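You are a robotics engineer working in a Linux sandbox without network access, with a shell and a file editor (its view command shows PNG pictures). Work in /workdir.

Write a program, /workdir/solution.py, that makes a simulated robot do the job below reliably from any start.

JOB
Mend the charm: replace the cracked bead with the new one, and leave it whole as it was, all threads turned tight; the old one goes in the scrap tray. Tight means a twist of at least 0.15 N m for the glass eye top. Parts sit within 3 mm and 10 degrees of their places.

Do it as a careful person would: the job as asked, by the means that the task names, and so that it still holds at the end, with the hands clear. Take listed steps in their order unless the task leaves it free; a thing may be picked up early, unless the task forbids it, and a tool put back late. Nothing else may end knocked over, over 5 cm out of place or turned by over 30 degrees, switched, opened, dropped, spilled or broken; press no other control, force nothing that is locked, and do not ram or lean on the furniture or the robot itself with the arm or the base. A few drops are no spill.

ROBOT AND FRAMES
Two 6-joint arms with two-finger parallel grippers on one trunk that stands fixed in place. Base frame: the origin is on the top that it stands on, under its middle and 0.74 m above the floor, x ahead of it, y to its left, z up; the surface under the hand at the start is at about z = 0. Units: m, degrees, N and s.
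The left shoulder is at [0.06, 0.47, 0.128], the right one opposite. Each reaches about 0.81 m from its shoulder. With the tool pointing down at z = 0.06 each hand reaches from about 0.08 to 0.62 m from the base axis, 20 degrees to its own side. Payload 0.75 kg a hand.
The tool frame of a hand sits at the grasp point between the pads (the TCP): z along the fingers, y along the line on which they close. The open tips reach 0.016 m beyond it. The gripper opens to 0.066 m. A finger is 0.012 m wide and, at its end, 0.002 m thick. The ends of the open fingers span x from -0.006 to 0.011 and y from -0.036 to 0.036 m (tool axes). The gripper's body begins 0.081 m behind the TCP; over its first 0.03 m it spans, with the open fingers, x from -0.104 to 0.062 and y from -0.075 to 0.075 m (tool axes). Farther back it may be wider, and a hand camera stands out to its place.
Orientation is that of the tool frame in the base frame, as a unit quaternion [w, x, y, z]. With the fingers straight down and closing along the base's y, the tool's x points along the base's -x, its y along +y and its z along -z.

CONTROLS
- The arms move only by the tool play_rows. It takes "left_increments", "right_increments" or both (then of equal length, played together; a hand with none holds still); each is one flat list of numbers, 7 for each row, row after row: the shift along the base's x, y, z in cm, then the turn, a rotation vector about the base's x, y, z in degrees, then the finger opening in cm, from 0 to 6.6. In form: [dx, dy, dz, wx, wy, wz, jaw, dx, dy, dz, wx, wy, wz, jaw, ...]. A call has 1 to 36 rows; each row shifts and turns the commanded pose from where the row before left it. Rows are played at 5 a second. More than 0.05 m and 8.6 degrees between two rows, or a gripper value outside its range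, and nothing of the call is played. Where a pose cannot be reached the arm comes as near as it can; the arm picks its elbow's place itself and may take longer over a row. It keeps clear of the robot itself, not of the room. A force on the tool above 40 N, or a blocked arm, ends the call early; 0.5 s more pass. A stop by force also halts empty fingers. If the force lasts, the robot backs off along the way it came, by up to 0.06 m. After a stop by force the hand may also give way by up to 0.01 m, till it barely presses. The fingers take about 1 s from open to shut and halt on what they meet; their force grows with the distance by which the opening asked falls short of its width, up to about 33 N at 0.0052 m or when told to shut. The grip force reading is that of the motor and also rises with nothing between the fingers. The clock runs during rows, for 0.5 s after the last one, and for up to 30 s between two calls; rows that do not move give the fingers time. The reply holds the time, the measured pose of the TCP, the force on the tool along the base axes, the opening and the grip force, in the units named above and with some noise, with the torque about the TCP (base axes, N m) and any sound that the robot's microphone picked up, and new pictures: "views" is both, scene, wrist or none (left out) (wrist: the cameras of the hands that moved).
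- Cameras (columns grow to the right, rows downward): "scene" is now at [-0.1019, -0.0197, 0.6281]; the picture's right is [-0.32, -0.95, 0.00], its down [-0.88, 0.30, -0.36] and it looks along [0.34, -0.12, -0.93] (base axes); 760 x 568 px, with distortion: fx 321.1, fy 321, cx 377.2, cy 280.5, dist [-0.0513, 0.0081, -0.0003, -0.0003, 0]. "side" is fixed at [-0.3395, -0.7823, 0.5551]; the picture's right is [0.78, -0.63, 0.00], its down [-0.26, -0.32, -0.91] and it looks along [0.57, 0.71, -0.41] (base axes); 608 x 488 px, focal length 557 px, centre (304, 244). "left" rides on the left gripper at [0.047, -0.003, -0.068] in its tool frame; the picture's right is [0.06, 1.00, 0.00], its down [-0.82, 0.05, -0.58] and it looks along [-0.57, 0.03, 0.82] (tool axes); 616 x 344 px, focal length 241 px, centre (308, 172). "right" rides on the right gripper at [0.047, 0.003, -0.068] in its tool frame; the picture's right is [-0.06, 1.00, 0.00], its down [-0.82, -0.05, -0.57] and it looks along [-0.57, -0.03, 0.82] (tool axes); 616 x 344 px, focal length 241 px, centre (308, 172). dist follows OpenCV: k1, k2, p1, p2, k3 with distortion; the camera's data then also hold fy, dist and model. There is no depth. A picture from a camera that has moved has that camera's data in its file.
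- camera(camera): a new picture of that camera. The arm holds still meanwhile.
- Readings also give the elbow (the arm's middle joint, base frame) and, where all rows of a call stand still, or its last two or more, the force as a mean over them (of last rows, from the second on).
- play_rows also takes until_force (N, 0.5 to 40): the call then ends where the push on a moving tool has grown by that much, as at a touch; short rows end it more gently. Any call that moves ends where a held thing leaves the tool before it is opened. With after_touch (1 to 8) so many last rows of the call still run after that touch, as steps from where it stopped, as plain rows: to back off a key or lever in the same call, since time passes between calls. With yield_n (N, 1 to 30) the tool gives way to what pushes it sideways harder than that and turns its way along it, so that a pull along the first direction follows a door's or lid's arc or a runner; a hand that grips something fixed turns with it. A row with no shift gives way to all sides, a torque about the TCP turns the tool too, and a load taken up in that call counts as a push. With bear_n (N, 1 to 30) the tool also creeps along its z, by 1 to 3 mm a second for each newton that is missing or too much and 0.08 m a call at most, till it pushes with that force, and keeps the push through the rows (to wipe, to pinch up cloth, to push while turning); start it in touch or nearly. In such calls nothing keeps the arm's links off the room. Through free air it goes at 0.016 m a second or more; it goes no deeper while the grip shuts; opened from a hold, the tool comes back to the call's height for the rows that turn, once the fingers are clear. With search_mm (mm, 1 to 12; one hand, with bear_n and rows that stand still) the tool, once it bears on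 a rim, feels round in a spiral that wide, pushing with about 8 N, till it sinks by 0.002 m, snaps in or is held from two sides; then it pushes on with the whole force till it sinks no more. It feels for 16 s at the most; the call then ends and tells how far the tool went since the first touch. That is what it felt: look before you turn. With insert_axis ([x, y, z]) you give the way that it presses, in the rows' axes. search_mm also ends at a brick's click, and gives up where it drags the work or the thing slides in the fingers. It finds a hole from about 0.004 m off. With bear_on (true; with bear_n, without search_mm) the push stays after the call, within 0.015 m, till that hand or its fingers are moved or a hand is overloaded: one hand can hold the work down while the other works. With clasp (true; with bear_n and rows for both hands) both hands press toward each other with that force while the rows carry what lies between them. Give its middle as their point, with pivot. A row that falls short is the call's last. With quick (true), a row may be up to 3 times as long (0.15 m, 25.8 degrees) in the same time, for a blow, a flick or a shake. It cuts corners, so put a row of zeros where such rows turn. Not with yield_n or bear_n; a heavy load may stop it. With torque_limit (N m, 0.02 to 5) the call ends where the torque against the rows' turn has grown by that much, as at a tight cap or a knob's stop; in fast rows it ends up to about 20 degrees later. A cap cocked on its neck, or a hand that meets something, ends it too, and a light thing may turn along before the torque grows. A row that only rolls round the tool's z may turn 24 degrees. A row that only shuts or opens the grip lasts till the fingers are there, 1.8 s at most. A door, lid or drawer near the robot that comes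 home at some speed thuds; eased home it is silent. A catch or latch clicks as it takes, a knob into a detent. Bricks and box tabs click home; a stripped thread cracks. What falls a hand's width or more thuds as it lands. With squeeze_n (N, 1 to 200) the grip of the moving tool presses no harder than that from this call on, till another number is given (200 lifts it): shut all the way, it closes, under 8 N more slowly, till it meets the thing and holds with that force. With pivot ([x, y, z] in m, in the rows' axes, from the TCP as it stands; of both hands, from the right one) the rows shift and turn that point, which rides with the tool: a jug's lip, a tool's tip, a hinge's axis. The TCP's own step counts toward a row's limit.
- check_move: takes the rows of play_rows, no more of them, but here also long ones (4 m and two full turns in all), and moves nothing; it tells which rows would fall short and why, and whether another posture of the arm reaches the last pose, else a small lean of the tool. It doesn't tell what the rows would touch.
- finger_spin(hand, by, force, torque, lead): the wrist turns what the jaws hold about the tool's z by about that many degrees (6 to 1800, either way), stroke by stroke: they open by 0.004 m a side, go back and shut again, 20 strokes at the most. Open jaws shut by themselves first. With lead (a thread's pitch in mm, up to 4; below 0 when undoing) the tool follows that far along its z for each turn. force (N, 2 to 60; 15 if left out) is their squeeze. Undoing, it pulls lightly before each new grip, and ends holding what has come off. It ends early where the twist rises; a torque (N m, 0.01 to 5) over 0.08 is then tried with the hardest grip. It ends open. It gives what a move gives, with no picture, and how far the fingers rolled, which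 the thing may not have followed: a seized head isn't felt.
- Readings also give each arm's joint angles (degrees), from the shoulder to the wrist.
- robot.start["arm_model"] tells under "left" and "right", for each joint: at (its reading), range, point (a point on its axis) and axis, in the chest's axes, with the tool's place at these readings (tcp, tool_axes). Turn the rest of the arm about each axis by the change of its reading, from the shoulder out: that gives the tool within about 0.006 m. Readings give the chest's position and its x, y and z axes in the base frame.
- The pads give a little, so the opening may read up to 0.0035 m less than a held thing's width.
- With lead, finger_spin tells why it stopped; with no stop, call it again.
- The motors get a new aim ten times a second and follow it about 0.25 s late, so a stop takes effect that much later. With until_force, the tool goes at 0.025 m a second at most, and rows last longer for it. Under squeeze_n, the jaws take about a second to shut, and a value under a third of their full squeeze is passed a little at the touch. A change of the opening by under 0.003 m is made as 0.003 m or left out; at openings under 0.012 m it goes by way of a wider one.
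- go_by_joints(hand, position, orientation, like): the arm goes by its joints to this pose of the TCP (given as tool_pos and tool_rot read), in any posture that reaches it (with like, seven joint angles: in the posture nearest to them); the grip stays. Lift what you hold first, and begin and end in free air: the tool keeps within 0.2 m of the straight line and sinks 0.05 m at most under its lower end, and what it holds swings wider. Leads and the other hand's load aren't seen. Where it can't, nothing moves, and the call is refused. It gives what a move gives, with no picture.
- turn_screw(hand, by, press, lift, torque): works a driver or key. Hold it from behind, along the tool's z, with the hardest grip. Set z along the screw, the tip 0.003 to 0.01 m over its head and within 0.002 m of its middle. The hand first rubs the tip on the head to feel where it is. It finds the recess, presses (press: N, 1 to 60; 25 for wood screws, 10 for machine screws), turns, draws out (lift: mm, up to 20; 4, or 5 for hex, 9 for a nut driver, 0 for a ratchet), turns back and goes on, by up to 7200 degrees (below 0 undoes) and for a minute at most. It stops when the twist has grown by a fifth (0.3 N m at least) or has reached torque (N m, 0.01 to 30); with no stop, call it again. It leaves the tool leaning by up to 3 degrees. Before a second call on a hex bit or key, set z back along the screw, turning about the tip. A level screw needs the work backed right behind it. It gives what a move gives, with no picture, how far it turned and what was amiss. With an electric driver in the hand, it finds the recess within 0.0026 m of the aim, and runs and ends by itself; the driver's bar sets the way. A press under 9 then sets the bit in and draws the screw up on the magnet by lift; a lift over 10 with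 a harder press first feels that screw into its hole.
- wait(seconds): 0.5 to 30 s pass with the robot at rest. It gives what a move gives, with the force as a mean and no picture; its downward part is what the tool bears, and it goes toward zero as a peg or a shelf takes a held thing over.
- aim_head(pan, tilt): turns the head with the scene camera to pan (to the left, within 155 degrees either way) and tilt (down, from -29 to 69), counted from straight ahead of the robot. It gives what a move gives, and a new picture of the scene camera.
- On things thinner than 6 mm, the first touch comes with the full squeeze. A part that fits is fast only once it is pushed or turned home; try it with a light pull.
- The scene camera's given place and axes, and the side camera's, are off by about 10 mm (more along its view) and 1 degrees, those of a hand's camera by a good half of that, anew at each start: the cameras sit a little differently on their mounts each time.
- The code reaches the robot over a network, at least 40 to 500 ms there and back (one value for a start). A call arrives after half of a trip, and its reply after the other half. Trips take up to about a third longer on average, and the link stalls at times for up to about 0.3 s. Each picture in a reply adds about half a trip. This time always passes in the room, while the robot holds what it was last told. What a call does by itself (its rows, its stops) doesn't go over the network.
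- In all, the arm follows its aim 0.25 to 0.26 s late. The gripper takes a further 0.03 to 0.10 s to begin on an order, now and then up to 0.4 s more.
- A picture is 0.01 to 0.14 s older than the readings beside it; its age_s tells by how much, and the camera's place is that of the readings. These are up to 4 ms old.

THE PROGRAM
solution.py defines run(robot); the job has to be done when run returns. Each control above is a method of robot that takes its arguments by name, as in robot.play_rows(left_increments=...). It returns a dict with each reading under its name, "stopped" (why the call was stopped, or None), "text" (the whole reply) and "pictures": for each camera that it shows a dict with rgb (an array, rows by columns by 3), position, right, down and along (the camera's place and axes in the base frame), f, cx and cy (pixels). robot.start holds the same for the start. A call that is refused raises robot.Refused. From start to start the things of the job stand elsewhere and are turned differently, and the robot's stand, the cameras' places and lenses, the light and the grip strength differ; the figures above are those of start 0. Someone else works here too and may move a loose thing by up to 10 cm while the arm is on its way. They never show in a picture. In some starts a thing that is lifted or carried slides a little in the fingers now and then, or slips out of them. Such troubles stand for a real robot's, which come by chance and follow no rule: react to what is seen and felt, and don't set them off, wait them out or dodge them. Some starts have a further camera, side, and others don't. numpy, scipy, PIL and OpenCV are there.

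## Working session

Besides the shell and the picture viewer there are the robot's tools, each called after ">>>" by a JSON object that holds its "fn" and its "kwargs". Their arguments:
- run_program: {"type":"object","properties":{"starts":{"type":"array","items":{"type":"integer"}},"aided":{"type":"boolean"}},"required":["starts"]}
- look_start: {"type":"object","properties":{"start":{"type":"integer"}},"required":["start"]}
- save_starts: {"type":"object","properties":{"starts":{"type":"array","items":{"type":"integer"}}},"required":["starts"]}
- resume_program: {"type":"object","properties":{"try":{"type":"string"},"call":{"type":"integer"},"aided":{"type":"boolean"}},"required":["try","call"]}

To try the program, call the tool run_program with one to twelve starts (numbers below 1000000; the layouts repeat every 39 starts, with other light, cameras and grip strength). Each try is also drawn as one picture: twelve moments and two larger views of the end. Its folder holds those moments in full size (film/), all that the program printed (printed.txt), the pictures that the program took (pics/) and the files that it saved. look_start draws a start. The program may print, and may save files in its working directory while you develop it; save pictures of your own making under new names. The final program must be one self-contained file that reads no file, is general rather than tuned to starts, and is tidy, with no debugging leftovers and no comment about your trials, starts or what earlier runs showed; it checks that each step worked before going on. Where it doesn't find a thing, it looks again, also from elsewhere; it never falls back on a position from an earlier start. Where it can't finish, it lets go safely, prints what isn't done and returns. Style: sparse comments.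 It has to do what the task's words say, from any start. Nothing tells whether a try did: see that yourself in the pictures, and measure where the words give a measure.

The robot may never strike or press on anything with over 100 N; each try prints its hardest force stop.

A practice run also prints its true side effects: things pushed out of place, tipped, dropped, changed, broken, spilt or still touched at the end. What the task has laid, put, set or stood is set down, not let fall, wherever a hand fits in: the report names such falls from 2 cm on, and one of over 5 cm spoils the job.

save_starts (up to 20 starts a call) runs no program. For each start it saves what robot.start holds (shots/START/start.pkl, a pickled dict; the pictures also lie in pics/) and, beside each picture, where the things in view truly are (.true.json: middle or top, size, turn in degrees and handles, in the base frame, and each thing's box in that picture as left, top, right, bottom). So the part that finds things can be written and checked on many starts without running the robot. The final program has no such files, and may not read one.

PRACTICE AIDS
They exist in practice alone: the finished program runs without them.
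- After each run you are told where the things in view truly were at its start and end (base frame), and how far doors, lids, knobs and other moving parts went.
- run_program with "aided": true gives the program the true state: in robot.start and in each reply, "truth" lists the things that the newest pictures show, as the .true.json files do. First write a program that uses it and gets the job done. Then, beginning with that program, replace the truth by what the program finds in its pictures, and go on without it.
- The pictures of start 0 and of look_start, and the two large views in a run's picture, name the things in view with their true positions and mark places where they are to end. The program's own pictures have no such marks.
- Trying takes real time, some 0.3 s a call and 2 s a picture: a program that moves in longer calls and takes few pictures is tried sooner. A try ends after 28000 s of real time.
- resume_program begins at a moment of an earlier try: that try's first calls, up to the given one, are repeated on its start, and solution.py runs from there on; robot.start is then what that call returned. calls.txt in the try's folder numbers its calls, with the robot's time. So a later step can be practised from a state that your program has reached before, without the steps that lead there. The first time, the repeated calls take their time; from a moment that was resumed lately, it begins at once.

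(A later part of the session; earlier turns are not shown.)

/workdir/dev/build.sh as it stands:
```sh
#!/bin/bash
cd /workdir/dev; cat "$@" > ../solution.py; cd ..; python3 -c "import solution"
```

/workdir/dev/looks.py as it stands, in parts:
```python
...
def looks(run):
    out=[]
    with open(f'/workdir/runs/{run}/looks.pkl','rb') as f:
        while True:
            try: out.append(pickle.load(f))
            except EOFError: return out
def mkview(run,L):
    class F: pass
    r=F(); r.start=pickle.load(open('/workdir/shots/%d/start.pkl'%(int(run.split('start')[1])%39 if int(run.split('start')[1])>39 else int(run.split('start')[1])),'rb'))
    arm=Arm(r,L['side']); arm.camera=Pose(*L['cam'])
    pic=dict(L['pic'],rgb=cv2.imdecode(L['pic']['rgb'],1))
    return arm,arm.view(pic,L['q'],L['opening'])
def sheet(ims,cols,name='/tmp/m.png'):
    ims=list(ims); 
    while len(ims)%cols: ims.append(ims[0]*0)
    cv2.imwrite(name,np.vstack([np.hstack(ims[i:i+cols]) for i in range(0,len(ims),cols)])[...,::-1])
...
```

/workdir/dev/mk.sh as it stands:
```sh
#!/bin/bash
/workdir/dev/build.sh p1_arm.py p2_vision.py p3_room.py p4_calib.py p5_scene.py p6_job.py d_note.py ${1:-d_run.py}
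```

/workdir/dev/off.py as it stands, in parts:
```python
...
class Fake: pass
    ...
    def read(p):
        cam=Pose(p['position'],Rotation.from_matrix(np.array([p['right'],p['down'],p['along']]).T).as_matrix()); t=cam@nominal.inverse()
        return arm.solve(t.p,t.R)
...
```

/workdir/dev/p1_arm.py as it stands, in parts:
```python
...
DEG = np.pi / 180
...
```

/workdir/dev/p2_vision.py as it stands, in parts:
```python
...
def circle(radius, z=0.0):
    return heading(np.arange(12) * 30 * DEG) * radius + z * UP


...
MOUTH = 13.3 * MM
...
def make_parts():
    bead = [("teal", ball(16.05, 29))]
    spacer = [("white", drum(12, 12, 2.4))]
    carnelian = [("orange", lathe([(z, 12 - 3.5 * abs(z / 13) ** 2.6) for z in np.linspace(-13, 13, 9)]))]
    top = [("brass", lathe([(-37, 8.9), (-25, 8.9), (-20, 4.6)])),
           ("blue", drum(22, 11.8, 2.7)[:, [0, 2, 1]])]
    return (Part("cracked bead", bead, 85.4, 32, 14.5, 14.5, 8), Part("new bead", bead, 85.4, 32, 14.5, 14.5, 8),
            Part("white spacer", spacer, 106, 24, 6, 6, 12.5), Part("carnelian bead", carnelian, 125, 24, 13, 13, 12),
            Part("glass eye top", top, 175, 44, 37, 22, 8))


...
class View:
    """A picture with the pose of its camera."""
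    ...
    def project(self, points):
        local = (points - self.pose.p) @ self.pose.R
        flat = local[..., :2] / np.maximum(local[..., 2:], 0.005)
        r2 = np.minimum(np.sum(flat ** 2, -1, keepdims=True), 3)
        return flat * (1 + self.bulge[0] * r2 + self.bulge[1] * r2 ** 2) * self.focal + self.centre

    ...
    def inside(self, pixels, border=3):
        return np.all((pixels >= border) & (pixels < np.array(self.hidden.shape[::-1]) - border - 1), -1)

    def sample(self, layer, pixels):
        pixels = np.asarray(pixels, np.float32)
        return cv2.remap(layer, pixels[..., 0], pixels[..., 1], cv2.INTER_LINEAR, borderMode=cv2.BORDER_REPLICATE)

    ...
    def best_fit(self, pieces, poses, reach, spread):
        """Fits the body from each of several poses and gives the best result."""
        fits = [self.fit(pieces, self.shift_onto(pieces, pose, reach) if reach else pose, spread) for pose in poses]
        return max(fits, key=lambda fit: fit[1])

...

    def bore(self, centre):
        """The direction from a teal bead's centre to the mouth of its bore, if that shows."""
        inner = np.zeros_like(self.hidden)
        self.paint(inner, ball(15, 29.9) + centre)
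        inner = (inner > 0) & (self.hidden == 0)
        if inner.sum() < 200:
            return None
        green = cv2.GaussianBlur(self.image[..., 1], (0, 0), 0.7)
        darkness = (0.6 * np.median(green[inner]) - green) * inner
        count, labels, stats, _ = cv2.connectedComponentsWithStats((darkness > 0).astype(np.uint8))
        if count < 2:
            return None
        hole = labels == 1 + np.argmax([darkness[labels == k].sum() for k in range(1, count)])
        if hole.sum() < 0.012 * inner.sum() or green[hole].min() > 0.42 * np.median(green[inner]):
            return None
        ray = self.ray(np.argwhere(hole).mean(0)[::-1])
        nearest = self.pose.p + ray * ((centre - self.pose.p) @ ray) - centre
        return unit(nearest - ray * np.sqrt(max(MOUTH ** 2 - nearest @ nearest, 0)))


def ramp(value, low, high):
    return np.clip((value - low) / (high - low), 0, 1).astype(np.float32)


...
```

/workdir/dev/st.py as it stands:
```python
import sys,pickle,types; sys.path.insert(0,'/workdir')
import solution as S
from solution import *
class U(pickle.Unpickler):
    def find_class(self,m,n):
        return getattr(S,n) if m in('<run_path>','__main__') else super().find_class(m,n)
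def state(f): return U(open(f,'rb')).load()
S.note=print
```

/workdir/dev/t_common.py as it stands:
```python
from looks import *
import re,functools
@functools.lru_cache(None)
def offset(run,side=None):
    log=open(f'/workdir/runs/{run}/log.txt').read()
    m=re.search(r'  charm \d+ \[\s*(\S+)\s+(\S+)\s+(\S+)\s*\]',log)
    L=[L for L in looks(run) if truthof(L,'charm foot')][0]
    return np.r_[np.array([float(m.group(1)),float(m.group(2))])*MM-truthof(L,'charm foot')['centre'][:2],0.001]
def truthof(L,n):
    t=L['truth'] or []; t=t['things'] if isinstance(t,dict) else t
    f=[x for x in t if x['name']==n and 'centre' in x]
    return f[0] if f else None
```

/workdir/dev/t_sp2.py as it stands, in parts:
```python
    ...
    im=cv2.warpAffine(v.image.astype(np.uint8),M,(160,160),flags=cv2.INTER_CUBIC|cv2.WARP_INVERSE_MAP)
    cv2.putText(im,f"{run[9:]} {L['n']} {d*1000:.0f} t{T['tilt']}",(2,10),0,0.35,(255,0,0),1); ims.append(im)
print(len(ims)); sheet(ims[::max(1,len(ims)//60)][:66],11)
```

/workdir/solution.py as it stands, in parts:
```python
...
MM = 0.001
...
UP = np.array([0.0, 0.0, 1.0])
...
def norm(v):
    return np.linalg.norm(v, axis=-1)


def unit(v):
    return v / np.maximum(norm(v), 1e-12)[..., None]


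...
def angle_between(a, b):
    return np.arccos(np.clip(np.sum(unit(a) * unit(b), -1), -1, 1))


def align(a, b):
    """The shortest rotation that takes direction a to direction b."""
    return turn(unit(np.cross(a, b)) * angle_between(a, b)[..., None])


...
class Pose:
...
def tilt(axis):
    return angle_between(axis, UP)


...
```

```bash
cd /workdir; grep -n "== call" runs/018_start17/log.txt | tail -3; tail -n 62 runs/018_start17/log.txt | head -30 | cut -c1-200; python3 dev/crop.py 2>&1 | tail -3; cat dev/crop.py
```

```text
129:== call 238 clock 382.80 [('crac', 'tray'), ('new ', 'table'), ('whit', 'table'), ('carn', 'table'), ('glas', 'table')]
139:== call 247 clock 400.70 [('crac', 'tray'), ('new ', 'table'), ('whit', 'table'), ('carn', 'table'), ('glas', 'table')]
149:== call 259 clock 423.00 [('crac', 'tray'), ('new ', 'hand'), ('whit', 'table'), ('carn', 'table'), ('glas', 'table')]
  charm 0 [ 84.2 173.    1. ] [-0.1 -0.2] 0.82
  miss [4.1 0.1 1.5] TRUE rel [ -4.    3.  166.5] tilt 1.0 yaw 56 | foot z 0.5 tilt 0.0 yaw -97
  held new bead [ 2.6 -0.1  5.8] [-4.3 -1.7] 0.97 29.90
  charm 0 [ 83.9 173.3   0.8] [-0.1 -0.2] 0.87
  miss [4.3 0.1 0.8] TRUE rel [ -4.    3.  166.5] tilt 1.0 yaw 55 | foot z 0.5 tilt 0.0 yaw -97
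   lower [-4.4  0.1  0.2] [ 0.2 -1.1  1.6]
   lower [-4.4 -0.3  0.9] [-0.1  0.7  3.8]
lowered [-4.1  0.7 -1.3] [-0.1  0.   6.3]
  held new bead [ 2.6 -0.1  4.5] [-5.7 -2. ] 0.95 29.40
  charm 0 [ 84.1 173.2   0.9] [-0.1 -0.3] 0.82
  miss [2.3 1.6 0.3] TRUE rel [ -2.   -3.  167.5] tilt 1.0 yaw 54 | foot z 0.5 tilt 0.0 yaw -97
  held new bead [ 2.6 -0.2  4.5] [-5.6 -1.9] 0.92 29.40
  charm 0 [ 84.1 173.1   0.9] [-0.1 -0.2] 0.86
  miss [4.6 1.7 0.1] TRUE rel [ -4.   -3.  167.5] tilt 1.0 yaw 54 | foot z 0.5 tilt 0.0 yaw -97
  held new bead [ 2.6 -0.2  4.4] [-5.5 -1.9] 0.90 29.40
  charm 0 [ 84.1 173.2   0.8] [-0.2 -0.2] 0.84
  miss [ 1.9  0.4 -0. ] TRUE rel [ -2.   -2.  167.5] tilt 1.0 yaw 54 | foot z 0.5 tilt 0.0 yaw -97
  held new bead [ 2.6 -0.2  4.4] [-5.6 -1.8] 0.90 29.40
  charm 0 [ 83.9 173.3   1.1] [-0.2 -0.3] 0.87
  miss [2.5 0.9 1.4] TRUE rel [ -3.   -2.  166.5] tilt 1.0 yaw 54 | foot z 0.5 tilt 0.0 yaw -97
  held new bead [ 2.6 -0.2  4.4] [-5.5 -1.9] 0.95 29.40
  charm 0 [ 83.9 173.2   0.9] [-0.1 -0.2] 0.87
  miss [ 3.4 -0.3  1.3] TRUE rel [ -4.   -1.  166.5] tilt 1.0 yaw 54 | foot z 0.5 tilt 0.0 yaw -97
  held new bead [ 2.7 -0.2  4.4] [-5.5 -1.9] 0.90 29.40
  charm 0 [ 84.3 173.    1.1] [-0.2 -0.2] 0.85
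  miss [3.8 0.2 0.6] TRUE rel [ -4.   -2.  167.5] tilt 1.0 yaw 54 | foot z 0.5 tilt 0.0 yaw -97
   lower [-4.7  0.   0.3] [ 0.2 -0.5  0.4]
   lower [-4.7 -0.2  0.7] [ 0.9 -0.2  4.7]
   lower [-4.7 -0.7  2.1] [-0.9 -0.8  4.9]
   lower [-4.6 -1.1  2.7] [ 1.2 -0.2  5.4]
    while len(ims)%cols: ims.append(ims[0]*0)
          ~~~~~~~~^~~~~
ZeroDivisionError: integer modulo by zero
import sys; sys.path.insert(0,'/workdir/dev')
from t_common import *
ims=[]
for a in sys.argv[1:]:
    run,n,*col=a.split(':')
    L=[L for L in looks(run) if L['n']==int(n)][0]
    arm,v=mkview(run,L); im=v.image.astype(np.uint8)[:230,158:458].copy()
    cv2.putText(im,f"{run[9:]} {n}",(5,15),0,0.5,(255,0,0),1); ims.append(im)
    if col: ims.append(np.repeat((v.colours[col[0]]*255*(1-0.5*v.hidden)).astype(np.uint8)[:230,158:458,None],3,2))
sheet(ims,min(6,len(ims)))
```

```bash
cd /workdir; python3 - <<'E'
import sys; sys.path.insert(0,'dev')
from t_common import *
for L in looks('018_start1')[-4:]:
    print(L['n'],L['held'],truthof(L,'new bead'))
E
python3 dev/looks.py 2 018_start1:286-300
```

```text
285 None {'name': 'new bead', 'centre': [-0.037, -0.117, 0.015], 'size': [0.032, 0.032, 0.029], 'yaw': 105.0, 'tilt': 0, 'foot_top_z': [0.0, 0.029]}
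287 None {'name': 'new bead', 'centre': [-0.037, -0.117, 0.015], 'size': [0.032, 0.032, 0.029], 'yaw': 105.0, 'tilt': 0, 'foot_top_z': [0.0, 0.029]}
291 new bead {'name': 'new bead', 'centre': [-0.035, -0.118, 0.063], 'size': [0.032, 0.032, 0.029], 'yaw': 105.0, 'tilt': 0, 'foot_top_z': [0.049, 0.078]}
294 new bead {'name': 'new bead', 'centre': [0.13, -0.048, 0.187], 'size': [0.032, 0.032, 0.029], 'yaw': 154.0, 'tilt': 10, 'foot_top_z': [0.169, 0.205]}
3
```

View /tmp/m.png

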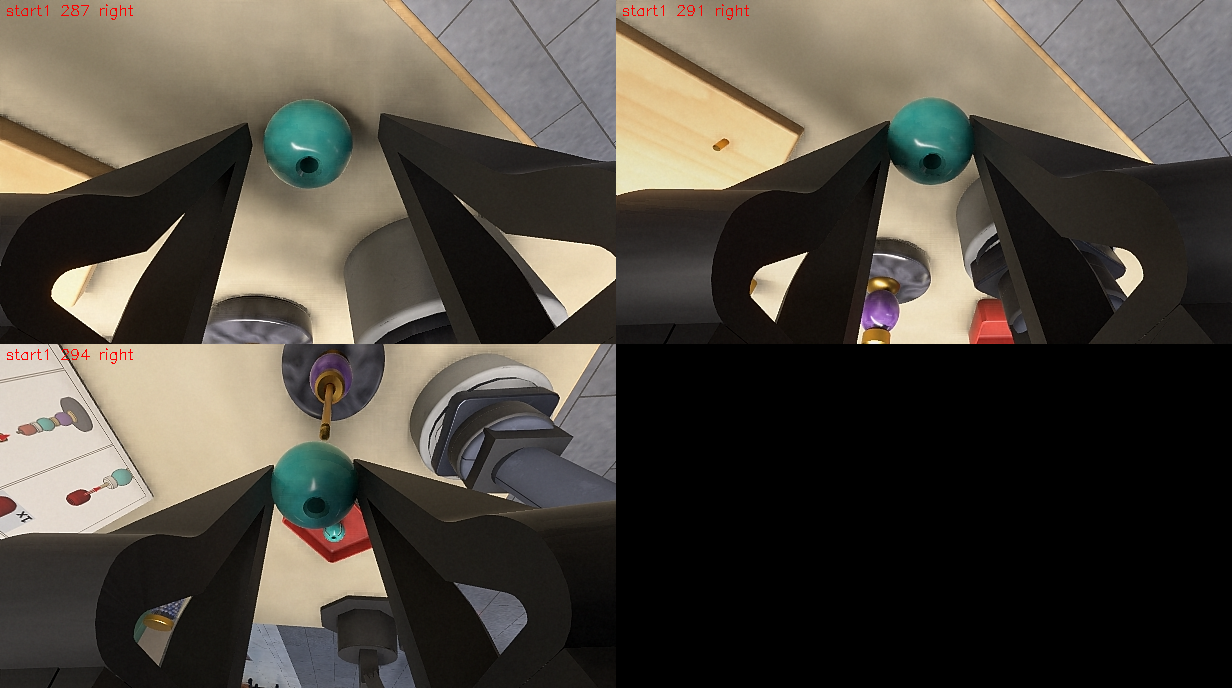

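```bash
cd /workdir; sed -n 139,185p runs/018_start17/log.txt | cut -c1-200
```

```text
== call 247 clock 400.70 [('crac', 'tray'), ('new ', 'table'), ('whit', 'table'), ('carn', 'table'), ('glas', 'table')]
   spot new bead [118.3  -6.6  14.5] -2.84
  see new bead 2 1.40 [118.8  -9.2   6.6] [-0. -0.  1.] 0.00 ([0.124, 0.001, 0.015], 77.0, 0)
  see new bead 3 1.45 [119.5  -9.4   6.6] [-0. -0.  1.] 0.00 ([0.124, 0.001, 0.015], 77.0, 0)
bore 90 0 (array([-0.,  0.,  1.]), np.float64(1.9435891323809307))
grasp new bead left 1.25 0.00
  see new bead 2 1.34 [119.1  -9.1   6.6] [-0. -0.  1.] 0.00 ([0.124, 0.001, 0.015], 77.0, 0)
  see new bead 3 1.32 [118.6  -9.2   6.5] [-0.  0.  1.] 0.00 ([0.124, 0.001, 0.015], 77.0, 0)
grip new bead 30.20 [ 0.6 -0.1  3.5]
  held new bead [ 2.4 -0.1  6.9] [ 0.1 -0.1] 0.89 30.20
== call 259 clock 423.00 [('crac', 'tray'), ('new ', 'hand'), ('whit', 'table'), ('carn', 'table'), ('glas', 'table')]
  held new bead [ 2.5 -0.2  6.7] [ 0.3 -1.3] 0.95 30.20
  charm 0 [ 83.9 173.7   0.5] [-0.1 -0.3] 0.86
  held new bead [ 3.1 -0.1  6.1] [-0.3 -1.7] 0.86 30.20
  charm 0 [ 84.  173.1   0.7] [-0.  -0.3] 0.84
  miss [ 2.6 -1.2  0.4] TRUE rel [ -2.    1.  167.5] tilt 1.0 yaw 56 | foot z 0.5 tilt 0.0 yaw -97
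  held new bead [ 2.6 -0.1  6.6] [ 0.1 -1.4] 0.81 30.20
  charm 0 [ 83.8 173.6   0.5] [-0.  -0.4] 0.84
  miss [2.7 1.8 1.3] TRUE rel [ -3.   -1.  166.5] tilt 2.0 yaw 56 | foot z 0.5 tilt 0.0 yaw -97
  held new bead [ 3.1 -0.1  6.1] [-0.3 -1.4] 0.84 30.20
  charm 0 [ 83.6 173.4   0.5] [ 0.  -0.3] 0.85
  miss [ 2.1 -0.3  0.7] TRUE rel [ -2.    1.  166.5] tilt 2.0 yaw 57 | foot z 0.5 tilt 0.0 yaw -97
  held new bead [ 2.8 -0.1  6.3] [-0.1 -1.4] 0.89 30.20
  charm 0 [ 83.8 173.1   0.6] [-0.  -0.2] 0.84
  miss [ 2.5 -0.3  1.8] TRUE rel [ -2.    1.  165.5] tilt 2.0 yaw 56 | foot z 0.5 tilt 0.0 yaw -97
  held new bead [ 2.6 -0.1  6.5] [ 0.1 -1.2] 0.81 30.20
  charm 0 [ 83.9 173.6   0.7] [-0.1 -0.4] 0.85
  miss [2.2 0.4 1.6] TRUE rel [ -2.    0.  166.5] tilt 2.0 yaw 56 | foot z 0.5 tilt 0.0 yaw -97
  held new bead [ 2.8 -0.1  6.4] [ 0.1 -1.5] 0.89 30.20
  charm 0 [ 83.7 173.4   0.6] [-0.  -0.3] 0.86
  miss [2.1 0.6 0.3] TRUE rel [ -2.    0.  167.5] tilt 1.0 yaw 56 | foot z 0.5 tilt 0.0 yaw -97
   lower [-2.8 -0.2 -0. ] [0.5 0.5 1.3]
   lower [-2.8 -0.5  0.7] [-0.1  1.3  3.3]
lowered [-3.1 -0.9 -1.5] [-0.8 -0.1  6.3]
  held new bead [ 2.5 -0.1  5.9] [-3.8 -1.8] 0.82 29.90
  charm 0 [ 84.  173.4   0.4] [-0.1 -0.3] 0.84
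  miss [3.6 2.6 0.4] TRUE rel [ -3.    0.  167.5] tilt 4.0 yaw 56 | foot z 0.5 tilt 0.0 yaw -97
  held new bead [ 2.5 -0.1  5.9] [-4.3 -1.6] 0.95 29.90
  charm 0 [ 84.  173.2   0.9] [-0.1 -0.2] 0.85
  miss [2.7 0.2 1.5] TRUE rel [ -3.    3.  166.5] tilt 1.0 yaw 56 | foot z 0.5 tilt 0.0 yaw -97
  held new bead [ 2.6 -0.1  5.8] [-4.3 -1.5] 0.95 29.90
  charm 0 [ 83.9 173.    0.9] [-0.1 -0.2] 0.84
  miss [2.3 0.4 0.9] TRUE rel [ -2.    2.  166.5] tilt 1.0 yaw 56 | foot z 0.5 tilt 0.0 yaw -97
  held new bead [ 2.6 -0.1  5.8] [-4.4 -1.7] 0.95 29.90
  charm 0 [ 83.9 173.3   0.8] [-0.1 -0.2] 0.83
  miss [2.1 0.9 0.9] TRUE rel [ -2.    2.  166.5] tilt 1.0 yaw 56 | foot z 0.5 tilt 0.0 yaw -97
  held new bead [ 2.6 -0.1  5.8] [-4.5 -1.9] 0.95 29.90
```

```bash
cd /workdir; python3 - <<'E'
import sys; sys.path.insert(0,'dev')
from t_common import *
np.set_printoptions(precision=2,suppress=True,linewidth=200)
for L in looks('018_start17'):
    if L['n']>=260 and L['n']<300: print(L['n'],L['q']/DEG)
ims=[]
import glob
for run in ['018_start1','018_start17','018_start0','018_start5','018_start6','018_start8','018_start34','018_start35']:
    Ls=[L for L in looks(run) if L['held']=='new bead']
    for L in Ls[:2]:
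        im=cv2.imdecode(L['pic']['rgb'],1)[90:195,258:363]
        im=cv2.resize(im,None,fx=2,fy=2,interpolation=cv2.INTER_CUBIC)
        cv2.putText(im,f"{run[9:]} {L['n']}",(5,15),0,0.5,(255,0,0),1); ims.append(im)
sheet(ims,6)
E
head -c 1500 runs/018_start17/calls.txt; sed -n 262,275p runs/018_start17/calls.txt | cut -c1-400
```

```text
263 [-86.21 -11.42 108.72  -0.48  81.87   4.23]
265 [-85.04  -9.76 111.35  -1.27  78.82   5.81]
267 [-84.83  -9.56 111.29  -1.73  78.32   5.94]
269 [-84.74  -9.56 111.28  -1.68  78.81   5.87]
271 [-84.84  -9.93 111.8   -1.65  78.08   6.  ]
273 [-84.79  -9.77 111.53  -1.63  78.36   5.96]
275 [-85.08  -9.56 111.12  -1.19  78.78   5.52]
282 [-84.98  -9.78 111.46  -1.71  78.53   5.8 ]
284 [-84.25 -12.57 114.47  -2.55  74.71   6.86]
286 [-84.31 -12.98 114.78  -2.37  74.06   6.66]
288 [-84.39 -12.94 114.77  -2.2   74.02   6.54]
290 [-84.7  -13.17 115.09  -2.19  73.77   6.31]
292 [-84.7  -13.02 114.81  -2.34  74.23   6.68]
299 [-84.41 -11.87 113.82  -2.36  74.07   6.8 ]
1 0.9 s go_by_joints
2 1.7 s play_rows
3 3.0 s play_rows
4 3.9 s go_by_joints
5 4.9 s play_rows
6 5.8 s play_rows
7 7.4 s aim_head
8 11.9 s play_rows
9 12.9 s play_rows
10 14.5 s play_rows
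11 15.4 s play_rows
12 18.8 s play_rows
13 19.6 s play_rows
14 24.3 s play_rows
15 25.2 s play_rows
16 28.0 s play_rows
17 28.9 s play_rows
18 33.3 s play_rows
19 34.4 s aim_head
20 41.9 s play_rows
21 42.8 s play_rows
22 44.4 s play_rows
23 45.2 s play_rows
24 48.8 s play_rows
25 49.7 s play_rows
26 54.3 s play_rows
27 55.2 s play_rows
28 57.9 s play_rows
29 58.8 s play_rows
30 66.7 s play_rows
31 67.8 s aim_head
32 68.9 s play_rows
33 72.8 s play_rows
34 73.7 s play_rows
35 74.7 s play_rows
36 78.9 s play_rows
37 79.8 s play_rows
38 83.3 s play_rows
39 84.2 s play_rows
40 85.2 s play_rows
41 86.1 s play_rows
42 87.9 s play_rows
43 89.0 s play_rows
44 91.5 s play_rows
45 92.6 s play_rows
46 93.7 s play_rows
47 96.0 s play_rows
48 96.8 s play_rows
49 97.9 s play_rows
50 98.8 s play_rows
51 100.6 s play_rows
52 101.7 s play_rows
53 104.1 s play_rows
54 105.1 s play_rows
55 106.2 s play_rows
56 108.5 s play_rows
57 109.4 s play_rows
58 110.5 s play_rows
59 111.3 s play_rows
60 113.1 s play_rows
61 114.2 s play_rows
62 116.6 s play_rows
63 117.7 s play_rows
64 118.8 s play_rows
65 121.1 s play_rows
66 122.0 s play_rows
67 123.1 s play_rows
68 124.7 s play_rows
69 125.8 s play_rows
70 128.2 s play_rows
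71 129.2 s play_rows
72 130.3 s play_rows
73 132.7 s play_rows
74 133.6 s play_rows
75 134.6 262 427.8 s play_rows
263 428.6 s play_rows
264 430.3 s play_rows
265 431.2 s play_rows
266 432.8 s play_rows
267 433.7 s play_rows
268 435.3 s play_rows
269 436.2 s play_rows
270 437.8 s play_rows
271 438.8 s play_rows
272 440.4 s play_rows
273 441.3 s play_rows
274 442.9 s play_rows
275 443.8 s play_rows
```

View /tmp/m.png

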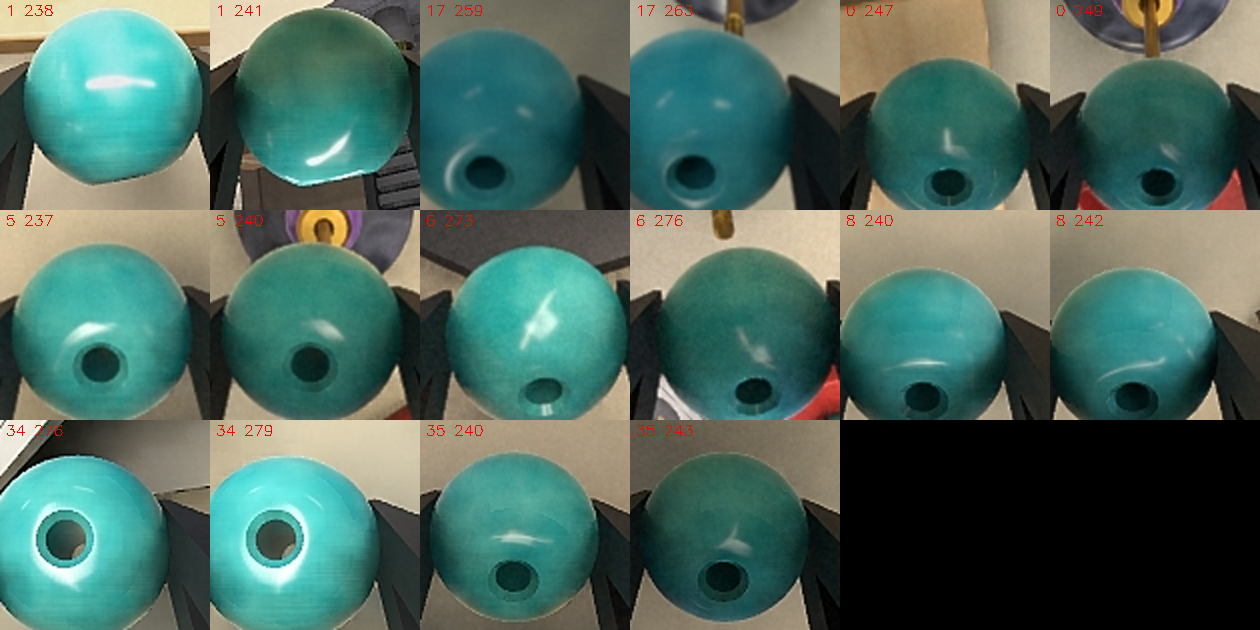

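```bash
cd /workdir; grep -n "stop\|!!" runs/018_start17/log.txt | cut -c1-330; python3 - <<'E'
import sys,glob; sys.path.insert(0,'dev')
from st import *
np.set_printoptions(precision=2,suppress=True,linewidth=200)
for run in ['17','0','34']:
  for f in sorted(glob.glob(f'runs/018_start{run}/state_*.pkl'),key=lambda f:int(f.split('_')[-1][:-4])):
    j=state(f); print(run,f.split('_')[-1],*[(a.bias/DEG) for a in j.arms],[a.in_step for a in j.arms])
E
```

```text
17 6.pkl [ 0.04  0.75  0.51  0.09  0.   -0.01] [-0.09  0.32  0.11  0.09  0.05  0.02] [True, True]
17 7.pkl [ 0.04  0.75  0.51  0.09  0.   -0.01] [-0.09  0.32  0.11  0.09  0.05  0.02] [True, True]
17 19.pkl [-0.21 -0.19  0.68  0.01  0.01 -0.14] [-0.09  0.32  0.11  0.09  0.05  0.02] [True, True]
17 29.pkl [-0.21 -0.19  0.68  0.01  0.01 -0.14] [ 0.13  1.29  0.4  -0.04 -0.09  0.18] [True, True]
17 31.pkl [-0.21 -0.19  0.68  0.01  0.01 -0.14] [-0.21  0.39  0.42  0.06 -0.05 -0.08] [True, True]
17 150.pkl [ 0.11  0.38  0.62 -0.03  0.12  0.14] [-0.21  0.39  0.42  0.06 -0.05 -0.08] [True, True]
17 163.pkl [-0.09  0.51  0.48  0.14 -0.03  0.16] [-0.21  0.39  0.42  0.06 -0.05 -0.08] [True, True]
17 174.pkl [-0.05  0.35  0.68 -0.01 -0.12  0.11] [-0.21  0.39  0.42  0.06 -0.05 -0.08] [True, True]
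17 188.pkl [-0.16  0.29  0.45 -0.06 -0.08  0.03] [-0.21  0.39  0.42  0.06 -0.05 -0.08] [True, True]
17 199.pkl [-0.15  0.53  0.44  0.12 -0.16 -0.14] [-0.21  0.39  0.42  0.06 -0.05 -0.08] [True, True]
17 211.pkl [-0.33  0.23  0.5   0.12 -0.03 -0.12] [-0.21  0.39  0.42  0.06 -0.05 -0.08] [True, True]
17 222.pkl [-0.06  0.73  0.41  0.25 -0.22  0.02] [-0.21  0.39  0.42  0.06 -0.05 -0.08] [True, True]
17 238.pkl [-0.5   0.83  0.63  0.16 -0.25 -0.51] [-0.21  0.39  0.42  0.06 -0.05 -0.08] [True, True]
17 247.pkl [-0.37  1.46  0.21  0.27  0.06 -0.32] [-0.21  0.39  0.42  0.06 -0.05 -0.08] [True, True]
17 259.pkl [-0.36  1.32  0.53  0.35 -0.29 -0.22] [-0.21  0.39  0.42  0.06 -0.05 -0.08] [True, True]
0 6.pkl [-0.39  0.13  0.53  0.19  0.12 -0.49] [-0.27  0.38  0.29  0.   -0.03 -0.16] [True, True]
0 7.pkl [-0.39  0.13  0.53  0.19  0.12 -0.49] [-0.27  0.38  0.29  0.   -0.03 -0.16] [True, True]
0 19.pkl [-0.15  0.47  0.32  0.29  0.01 -0.06] [-0.27  0.38  0.29  0.   -0.03 -0.16] [True, True]
0 29.pkl [-0.15  0.47  0.32  0.29  0.01 -0.06] [ 0.21  1.2   0.11 -0.1   0.19  0.2 ] [True, True]
0 32.pkl [-0.15  0.47  0.32  0.29  0.01 -0.06] [ 0.38  0.28  0.44 -0.05  0.02  0.18] [True, True]
0 152.pkl [-0.04  1.18  0.38  0.11  0.35  0.06] [ 0.38  0.28  0.44 -0.05  0.02  0.18] [True, True]
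0 163.pkl [-0.04  0.47  0.66  0.   -0.17 -0.21] [ 0.38  0.28  0.44 -0.05  0.02  0.18] [True, True]
0 174.pkl [ 0.02  0.99  0.67  0.01 -0.13 -0.15] [ 0.38  0.28  0.44 -0.05  0.02  0.18] [True, True]
0 185.pkl [ 0.01  0.42  0.35 -0.06  0.31 -0.11] [ 0.38  0.28  0.44 -0.05  0.02  0.18] [True, True]
0 195.pkl [ 0.07  0.97  0.67  0.08 -0.01 -0.19] [ 0.38  0.28  0.44 -0.05  0.02  0.18] [True, True]
0 208.pkl [ 0.21  0.57  0.7   0.14 -0.07 -0.06] [ 0.38  0.28  0.44 -0.05  0.02  0.18] [True, True]
0 220.pkl [ 0.01  1.03  0.62  0.07  0.18 -0.12] [ 0.38  0.28  0.44 -0.05  0.02  0.18] [True, True]
0 230.pkl [-0.28  0.52  0.52  0.41  0.08  0.22] [ 0.38  0.28  0.44 -0.05  0.02  0.18] [True, True]
0 247.pkl [-0.25  0.05  0.89  0.05 -0.03  0.01] [ 0.15  0.46  0.4   0.05 -0.28  0.56] [True, True]
0 298.pkl [-0.25  0.05  0.89  0.05 -0.03  0.01] [ 0.03  1.22  0.51 -0.06 -0.09  0.12] [True, True]
0 314.pkl [ 0.02  0.56  0.95  0.15 -0.46 -0.  ] [ 0.17  0.28  0.78  0.   -0.27 -0.18] [True, True]
0 341.pkl [0.19 1.11 0.62 0.13 0.02 0.05] [ 0.17  0.28  0.78  0.   -0.27 -0.18] [True, True]
0 354.pkl [0.16 0.58 0.43 0.   0.27 0.12] [ 0.17  0.28  0.78  0.   -0.27 -0.18] [True, True]
0 384.pkl [0.13 1.33 0.01 0.07 0.48 0.07] [ 0.17  0.28  0.78  0.   -0.27 -0.18] [True, True]
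0 397.pkl [0.32 0.89 0.46 0.04 0.28 0.13] [ 0.17  0.28  0.78  0.   -0.27 -0.18] [True, True]
0 456.pkl [0.23 0.97 0.97 0.11 0.11 0.27] [ 0.17  0.28  0.78  0.   -0.27 -0.18] [True, True]
0 513.pkl [ 0.06  1.24  0.46  0.33  0.34 -0.01] [ 0.17  0.28  0.78  0.   -0.27 -0.18] [True, True]
0 581.pkl [ 0.01  0.87  0.81  0.28  0.22 -0.2 ] [ 0.17  0.28  0.78  0.   -0.27 -0.18] [True, True]
0 639.pkl [-0.27  0.93  0.63  0.4   0.45 -0.46] [ 0.17  0.28  0.78  0.   -0.27 -0.18] [True, True]
0 705.pkl [-0.25  1.28  0.02  0.28  1.01 -0.37] [ 0.17  0.28  0.78  0.   -0.27 -0.18] [True, True]
0 787.pkl [-0.32  1.34 -0.15  0.15  1.13 -0.49] [ 0.17  0.28  0.78  0.   -0.27 -0.18] [True, True]
0 876.pkl [-0.58  1.11  0.51  0.48  0.7  -0.55] [ 0.17  0.28  0.78  0.   -0.27 -0.18] [True, True]
0 971.pkl [-0.43  0.45  1.71  0.44  0.24 -0.25] [ 0.17  0.28  0.78  0.   -0.27 -0.18] [True, True]
0 1040.pkl [-0.34  1.07  0.84  0.48  0.43 -0.36] [ 0.17  0.28  0.78  0.   -0.27 -0.18] [True, True]
0 1147.pkl [-0.01  0.85  1.16 -0.48  0.23 -0.76] [ 0.17  0.28  0.78  0.   -0.27 -0.18] [False, True]
34 6.pkl [0.04 0.2  0.21 0.2  0.08 0.26] [-0.83  0.36 -0.9   0.    0.72 -0.62] [True, False]
34 7.pkl [0.04 0.2  0.21 0.2  0.08 0.26] [-0.83  0.36 -0.9   0.    0.72 -0.62] [True, False]
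34 20.pkl [0.04 0.2  0.21 0.2  0.08 0.26] [ 0.19  0.42  0.26 -0.13 -0.06 -0.05] [True, True]
34 30.pkl [0.08 1.07 0.16 0.11 0.01 0.07] [ 0.19  0.42  0.26 -0.13 -0.06 -0.05] [True, True]
34 32.pkl [ 0.09  0.26  0.31  0.11  0.19 -0.05] [ 0.19  0.42  0.26 -0.13 -0.06 -0.05] [True, True]
34 151.pkl [ 0.    1.    0.62 -0.02  0.06  0.42] [ 0.19  0.42  0.26 -0.13 -0.06 -0.05] [True, True]
34 161.pkl [-0.22  0.69  0.73 -0.    0.09 -0.12] [ 0.19  0.42  0.26 -0.13 -0.06 -0.05] [True, True]
34 172.pkl [-0.06  1.12  0.29 -0.02  0.36  0.26] [ 0.19  0.42  0.26 -0.13 -0.06 -0.05] [True, True]
34 183.pkl [-0.25  0.54  0.38 -0.09  0.03 -0.16] [ 0.19  0.42  0.26 -0.13 -0.06 -0.05] [True, True]
34 195.pkl [-0.13  1.04  0.63 -0.04  0.17 -0.15] [ 0.19  0.42  0.26 -0.13 -0.06 -0.05] [True, True]
34 205.pkl [ 0.03  0.77  0.14 -0.08  0.27 -0.04] [ 0.19  0.42  0.26 -0.13 -0.06 -0.05] [True, True]
34 216.pkl [ 0.06  1.27  0.77  0.08 -0.11 -0.  ] [ 0.19  0.42  0.26 -0.13 -0.06 -0.05] [True, True]
34 228.pkl [ 0.09  0.86  0.16  0.24  0.24 -0.13] [ 0.19  0.42  0.26 -0.13 -0.06 -0.05] [True, True]
34 254.pkl [ 0.04  0.3   0.37 -0.04  0.08 -0.14] [ 0.21  1.07  0.24 -0.    0.01 -0.15] [True, True]
34 256.pkl [ 0.04  0.3   0.37 -0.04  0.08 -0.14] [ 0.25  0.24  0.71  0.01 -0.19  0.27] [True, True]
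34 276.pkl [ 0.04  0.3   0.37 -0.04  0.08 -0.14] [ 0.04  0.74  0.42  0.09  0.13 -0.4 ] [True, True]
34 288.pkl [ 0.04  0.3   0.37 -0.04  0.08 -0.14] [-0.07  0.58  0.34 -0.02  0.07 -0.17] [True, True]
34 303.pkl [ 0.04  0.3   0.37 -0.04  0.08 -0.14] [-0.06  1.06  0.6  -0.23 -0.18  0.22] [True, True]
34 330.pkl [ 0.04  0.3   0.37 -0.04  0.08 -0.14] [-0.1   1.45  0.74 -0.27 -0.19 -0.1 ] [True, True]
34 344.pkl [0.33 1.56 0.06 0.2  0.18 0.59] [-0.11  0.51  0.45 -0.08  0.06 -0.04] [True, True]
34 370.pkl [0.27 1.6  0.26 0.16 0.22 0.39] [-0.11  0.51  0.45 -0.08  0.06 -0.04] [True, True]
34 383.pkl [ 0.28  0.89  0.79  0.76 -0.6   0.24] [-0.11  0.51  0.45 -0.08  0.06 -0.04] [True, True]
34 478.pkl [0.46 1.56 0.54 0.01 0.25 0.61] [-0.11  0.51  0.45 -0.08  0.06 -0.04] [True, True]
34 520.pkl [ 0.25  1.48  0.85  0.13 -0.05  0.18] [-0.11  0.51  0.45 -0.08  0.06 -0.04] [True, True]
34 533.pkl [ 0.47  1.66  0.44 -0.05  0.05  0.66] [-0.11  0.51  0.45 -0.08  0.06 -0.04] [True, True]
34 555.pkl [ 0.32  1.75  0.58  0.08 -0.09  0.26] [-0.11  0.51  0.45 -0.08  0.06 -0.04] [True, True]
34 663.pkl [ 0.51  1.23  1.53 -0.38 -0.37 -0.29] [-0.11  0.51  0.45 -0.08  0.06 -0.04] [False, True]
```

```bash
cd /workdir; python3 - <<'E'
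import re
s=open('dev/p2_vision.py').read()
a=s.index("    def bore(self, centre):"); b=s.index("def ramp(value")
s=s[:a]+'''    def bore(self, centre):
        """The direction from a teal bead's centre to the mouth of its bore, if that shows."""
        across = np.mgrid[-0.94:0.95:0.02, -0.94:0.95:0.02].reshape(2, -1).T
        across = across[norm(across) < 0.94]
        ways = np.c_[across, np.sqrt(1 - norm(across) ** 2)] @ align(UP, unit(self.pose.p - centre)).T
        axes = np.swapaxes(align(UP, ways), 1, 2)
        inner, outer = (self.project(centre + circle(radius * MM, MOUTH) @ axes) for radius in (2.5, 3.8))
        green = np.log(self.image[..., 1] + 10)
        drops = np.minimum(self.sample(green, outer) - self.sample(green, inner), 0.6)
        drops *= self.sample(self.hidden, inner) == 0
        score = np.sort(drops, 1)[:, :9].mean(1)
        self.bore_score = score.max()
        if score.max() < 0.12:
            return None
        near = angle_between(ways, ways[score.argmax()]) < 8 * DEG
        return unit((np.maximum(score - 0.7 * score.max(), 0) * near) @ ways)


'''+s[b:]
open('dev/p2_vision.py','w').write(s)
E
cp solution.py /tmp/old_solution.py; dev/mk.sh; cat > dev/t_bore.py <<'E'
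import sys,glob; sys.path.insert(0,'/workdir/dev')
from t_common import *
import importlib.util
sp=importlib.util.spec_from_file_location('old','/tmp/old_solution.py'); old=importlib.util.module_from_spec(sp); sp.loader.exec_module(old)
S.note=lambda *a:None
parts=make_parts()
for run in sorted(r.split('/')[-1] for r in glob.glob('/workdir/runs/'+sys.argv[1])):
    try: Ls=looks(run)
    except Exception: continue
    k=0
    for L in Ls:
        t=truthof(L,'new bead')
        if not t: continue
        arm,v=mkview(run,L)
        p=np.array(t['centre'])+offset(run)
        if norm(p-v.pose.p)>0.16 or not v.inside(v.project(p),20) or (L['held'] not in (None,'new bead')): continue
        pose,share=v.best_fit(parts[1].pieces,[Pose(p)],25,(0.01,)*3+(1e-4,)*3)
        if share<0.6 or p[2]>0.07 and not L['held']: continue
        if L['held']:
            k+=1
            if k>4: continue
        b=v.bore(pose.p); o=old.View.bore(v,pose.p)
        f=lambda b: '   -  ' if b is None else '%6.1f'%(min(tilt(b),np.pi-tilt(b))/DEG)
        print(run[:3],run[9:],L['n'],'H' if L['held'] else ' ','d %.0f'%(norm(pose.p-v.pose.p)/MM),'true',t['tilt'],'new',f(b),'%.2f'%v.bore_score,'old',f(o))
E
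python3 dev/t_bore.py '018_*' | paste - - | column -t -s$'\t'
```

```text
bash: column: command not found
```

```bash
cd /workdir; python3 dev/t_bore.py '018_*' > /tmp/b.txt; wc -l /tmp/b.txt; cut -c5- /tmp/b.txt | paste - - 
```

```text
93 /tmp/b.txt
0 238   d 153 true 0 new    1.4 0.56 old    0.9	0 240   d 143 true 0 new    2.3 0.60 old    2.4
0 242   d 97 true 0 new    3.1 0.60 old    3.1	0 247 H d 96 true 0 new    1.4 0.59 old    3.0
0 249 H d 95 true 2 new    1.4 0.60 old    0.5	0 251 H d 95 true 2 new    1.4 0.60 old    0.4
0 255 H d 95 true 2 new    1.4 0.59 old    0.9	1 224   d 147 true 101 new    -   0.02 old    -  
1 226   d 150 true 101 new    -   0.06 old    -  	1 228   d 150 true 101 new   84.1 0.56 old   87.0
1 231   d 138 true 101 new    -   0.01 old   67.2	1 233   d 89 true 101 new    -   0.01 old    -  
1 238 H d 90 true 100 new    -   0.01 old    -  	1 241 H d 89 true 9 new    -   0.04 old    -  
1 248   d 133 true 0 new    4.8 0.52 old   63.2	1 253   d 147 true 0 new    0.8 0.60 old    0.9
1 256   d 132 true 0 new    1.4 0.60 old    0.4	1 258   d 90 true 0 new    0.4 0.59 old    1.8
1 263 H d 91 true 0 new    0.6 0.57 old   21.0	1 267 H d 91 true 22 new   20.9 0.60 old   21.1
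1 277   d 138 true 0 new    1.3 0.60 old    1.1	1 282   d 146 true 0 new    1.2 0.60 old    1.0
1 285   d 134 true 0 new    1.1 0.60 old    0.4	1 287   d 89 true 0 new    0.4 0.60 old    8.1
17 243   d 145 true 0 new    2.4 0.60 old    2.7	17 246   d 131 true 0 new    2.6 0.60 old    2.1
17 251   d 143 true 0 new    1.7 0.60 old    1.9	17 254   d 129 true 0 new    3.0 0.60 old    2.2
17 256   d 82 true 0 new    2.0 0.60 old    1.7	17 259 H d 83 true 0 new    0.7 0.60 old    0.2
17 263 H d 83 true 1 new    0.7 0.59 old    1.4	17 265 H d 82 true 1 new    1.3 0.60 old    0.7
17 267 H d 83 true 2 new    1.2 0.60 old    0.4	34 235   d 145 true 36 new    -   0.06 old    -  
34 238   d 145 true 36 new    -   0.06 old    -  	34 241   d 143 true 36 new   35.8 0.60 old   34.5
34 245   d 131 true 36 new   35.4 0.60 old   34.1	34 247   d 86 true 36 new   35.6 0.60 old   34.7
34 260   d 145 true 0 new    3.2 0.60 old    -  	34 262   d 144 true 0 new    1.3 0.60 old    1.2
34 267   d 145 true 0 new    0.5 0.60 old    0.7	34 269   d 129 true 0 new    1.6 0.60 old    1.2
34 271   d 86 true 0 new    1.0 0.60 old    0.8	34 276 H d 85 true 2 new    2.7 0.58 old    3.3
34 279 H d 85 true 1 new    1.7 0.59 old    1.6	34 288   d 134 true 0 new    0.4 0.60 old    0.1
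34 294   d 144 true 0 new    2.1 0.60 old    3.0	34 296   d 130 true 0 new    0.8 0.60 old    0.7
34 298   d 88 true 0 new    1.6 0.60 old    0.8	34 303 H d 86 true 0 new    0.1 0.59 old    0.9
34 306 H d 87 true 3 new    2.5 0.60 old    4.1	35 230   d 152 true 143 new   36.7 0.60 old   36.8
35 233   d 140 true 143 new   37.6 0.60 old   36.7	35 235   d 92 true 143 new   37.2 0.60 old   37.0
35 240 H d 94 true 143 new   37.2 0.58 old   36.8	35 243 H d 94 true 179 new    0.9 0.60 old    2.7
35 253   d 142 true 180 new    1.7 0.60 old    1.7	35 259   d 140 true 180 new    1.3 0.60 old    1.3
35 261   d 165 true 36 new    -   0.03 old    -  	35 268   d 153 true 36 new   33.4 0.60 old   33.2
35 270   d 143 true 36 new   34.3 0.60 old   33.8	35 272   d 96 true 36 new   34.7 0.60 old   34.6
35 277 H d 94 true 36 new   34.9 0.60 old   33.6	35 279 H d 94 true 2 new    2.8 0.60 old    3.0
35 290   d 141 true 0 new    1.3 0.60 old    1.5	35 295   d 142 true 0 new    1.4 0.57 old    1.4
35 297   d 128 true 0 new    1.8 0.60 old    1.7	35 299   d 86 true 0 new    1.4 0.57 old    0.9
5 228   d 145 true 0 new    2.5 0.60 old    2.5	5 230   d 132 true 0 new    0.4 0.60 old    0.3
5 232   d 85 true 0 new    0.5 0.60 old    0.3	5 237 H d 89 true 0 new    0.2 0.60 old    0.3
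5 240 H d 87 true 0 new    0.4 0.60 old    0.9	5 242 H d 87 true 2 new    0.9 0.60 old    0.6
5 244 H d 87 true 1 new    0.5 0.60 old    0.1	6 262   d 145 true 57 new   63.0 0.16 old    -  
6 264   d 144 true 57 new   57.2 0.60 old   56.8	6 266   d 132 true 57 new   56.6 0.60 old   55.6
6 268   d 86 true 57 new   57.4 0.52 old   56.6	6 273 H d 87 true 58 new   58.5 0.51 old   57.5
6 276 H d 88 true 1 new    1.5 0.60 old    1.3	6 278 H d 88 true 1 new    0.4 0.60 old    0.5
8 231   d 149 true 0 new    1.4 0.60 old    1.8	8 233   d 132 true 0 new    1.1 0.60 old    1.8
8 235   d 93 true 0 new    1.2 0.59 old    4.0	8 240 H d 93 true 0 new    0.6 0.59 old   19.3
8 242 H d 93 true 19 new   18.6 0.55 old   12.8	8 251   d 138 true 0 new    1.9 0.60 old    3.9
8 256   d 148 true 0 new    0.9 0.60 old    1.3	8 258   d 134 true 0 new    1.6 0.60 old    1.9
8 260   d 93 true 0 new    2.9 0.60 old    3.1	8 265 H d 93 true 1 new    1.0 0.60 old    0.9
8 268 H d 93 true 0 new    0.3 0.59 old    0.3	
```

```bash
cd /workdir; sed -i 's/        self.bore_score = score.max()\n//; s/if score.max() < 0.12:/if score.max() < 0.3:/' dev/p2_vision.py; sed -i '/self.bore_score/d' dev/p2_vision.py; dev/mk.sh; python3 - <<'E'
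import sys; sys.path.insert(0,'dev')
from t_common import *
ims=[]
for run in ['018_start0','018_start5','018_start6','018_start8','018_start34','018_start35']:
    Ls=[L for L in looks(run) if L['held']=='glass eye top']
    print(run,[L['n'] for L in Ls][:12],len(Ls))
    k=[i for i,L in enumerate(Ls) if L['n']>300]
    for L in [Ls[0],Ls[k[1]]]:
        im=cv2.imdecode(L['pic']['rgb'],1)[60:220,228:388]
        im=cv2.resize(im,None,fx=2,fy=2,interpolation=cv2.INTER_CUBIC)
        cv2.putText(im,f"{run[9:]} {L['n']}",(5,15),0,0.5,(255,0,0),1); ims.append(im)
sheet(ims,4)
E
```

```text
018_start0 [151, 155, 397, 400, 402, 404, 406, 415, 417, 424, 433, 435] 179
018_start5 [146, 150, 362, 365, 367, 369, 371, 373, 375, 377, 386, 388] 28
018_start6 [147, 151, 397, 400, 402, 404] 6
018_start8 [147, 151, 390, 393, 395, 397, 399, 401, 403, 405, 412, 414] 23
018_start34 [150, 154, 533, 536, 538, 540, 542, 544, 546] 9
018_start35 [146, 150, 425, 428, 430, 432, 434, 436, 438] 9
```

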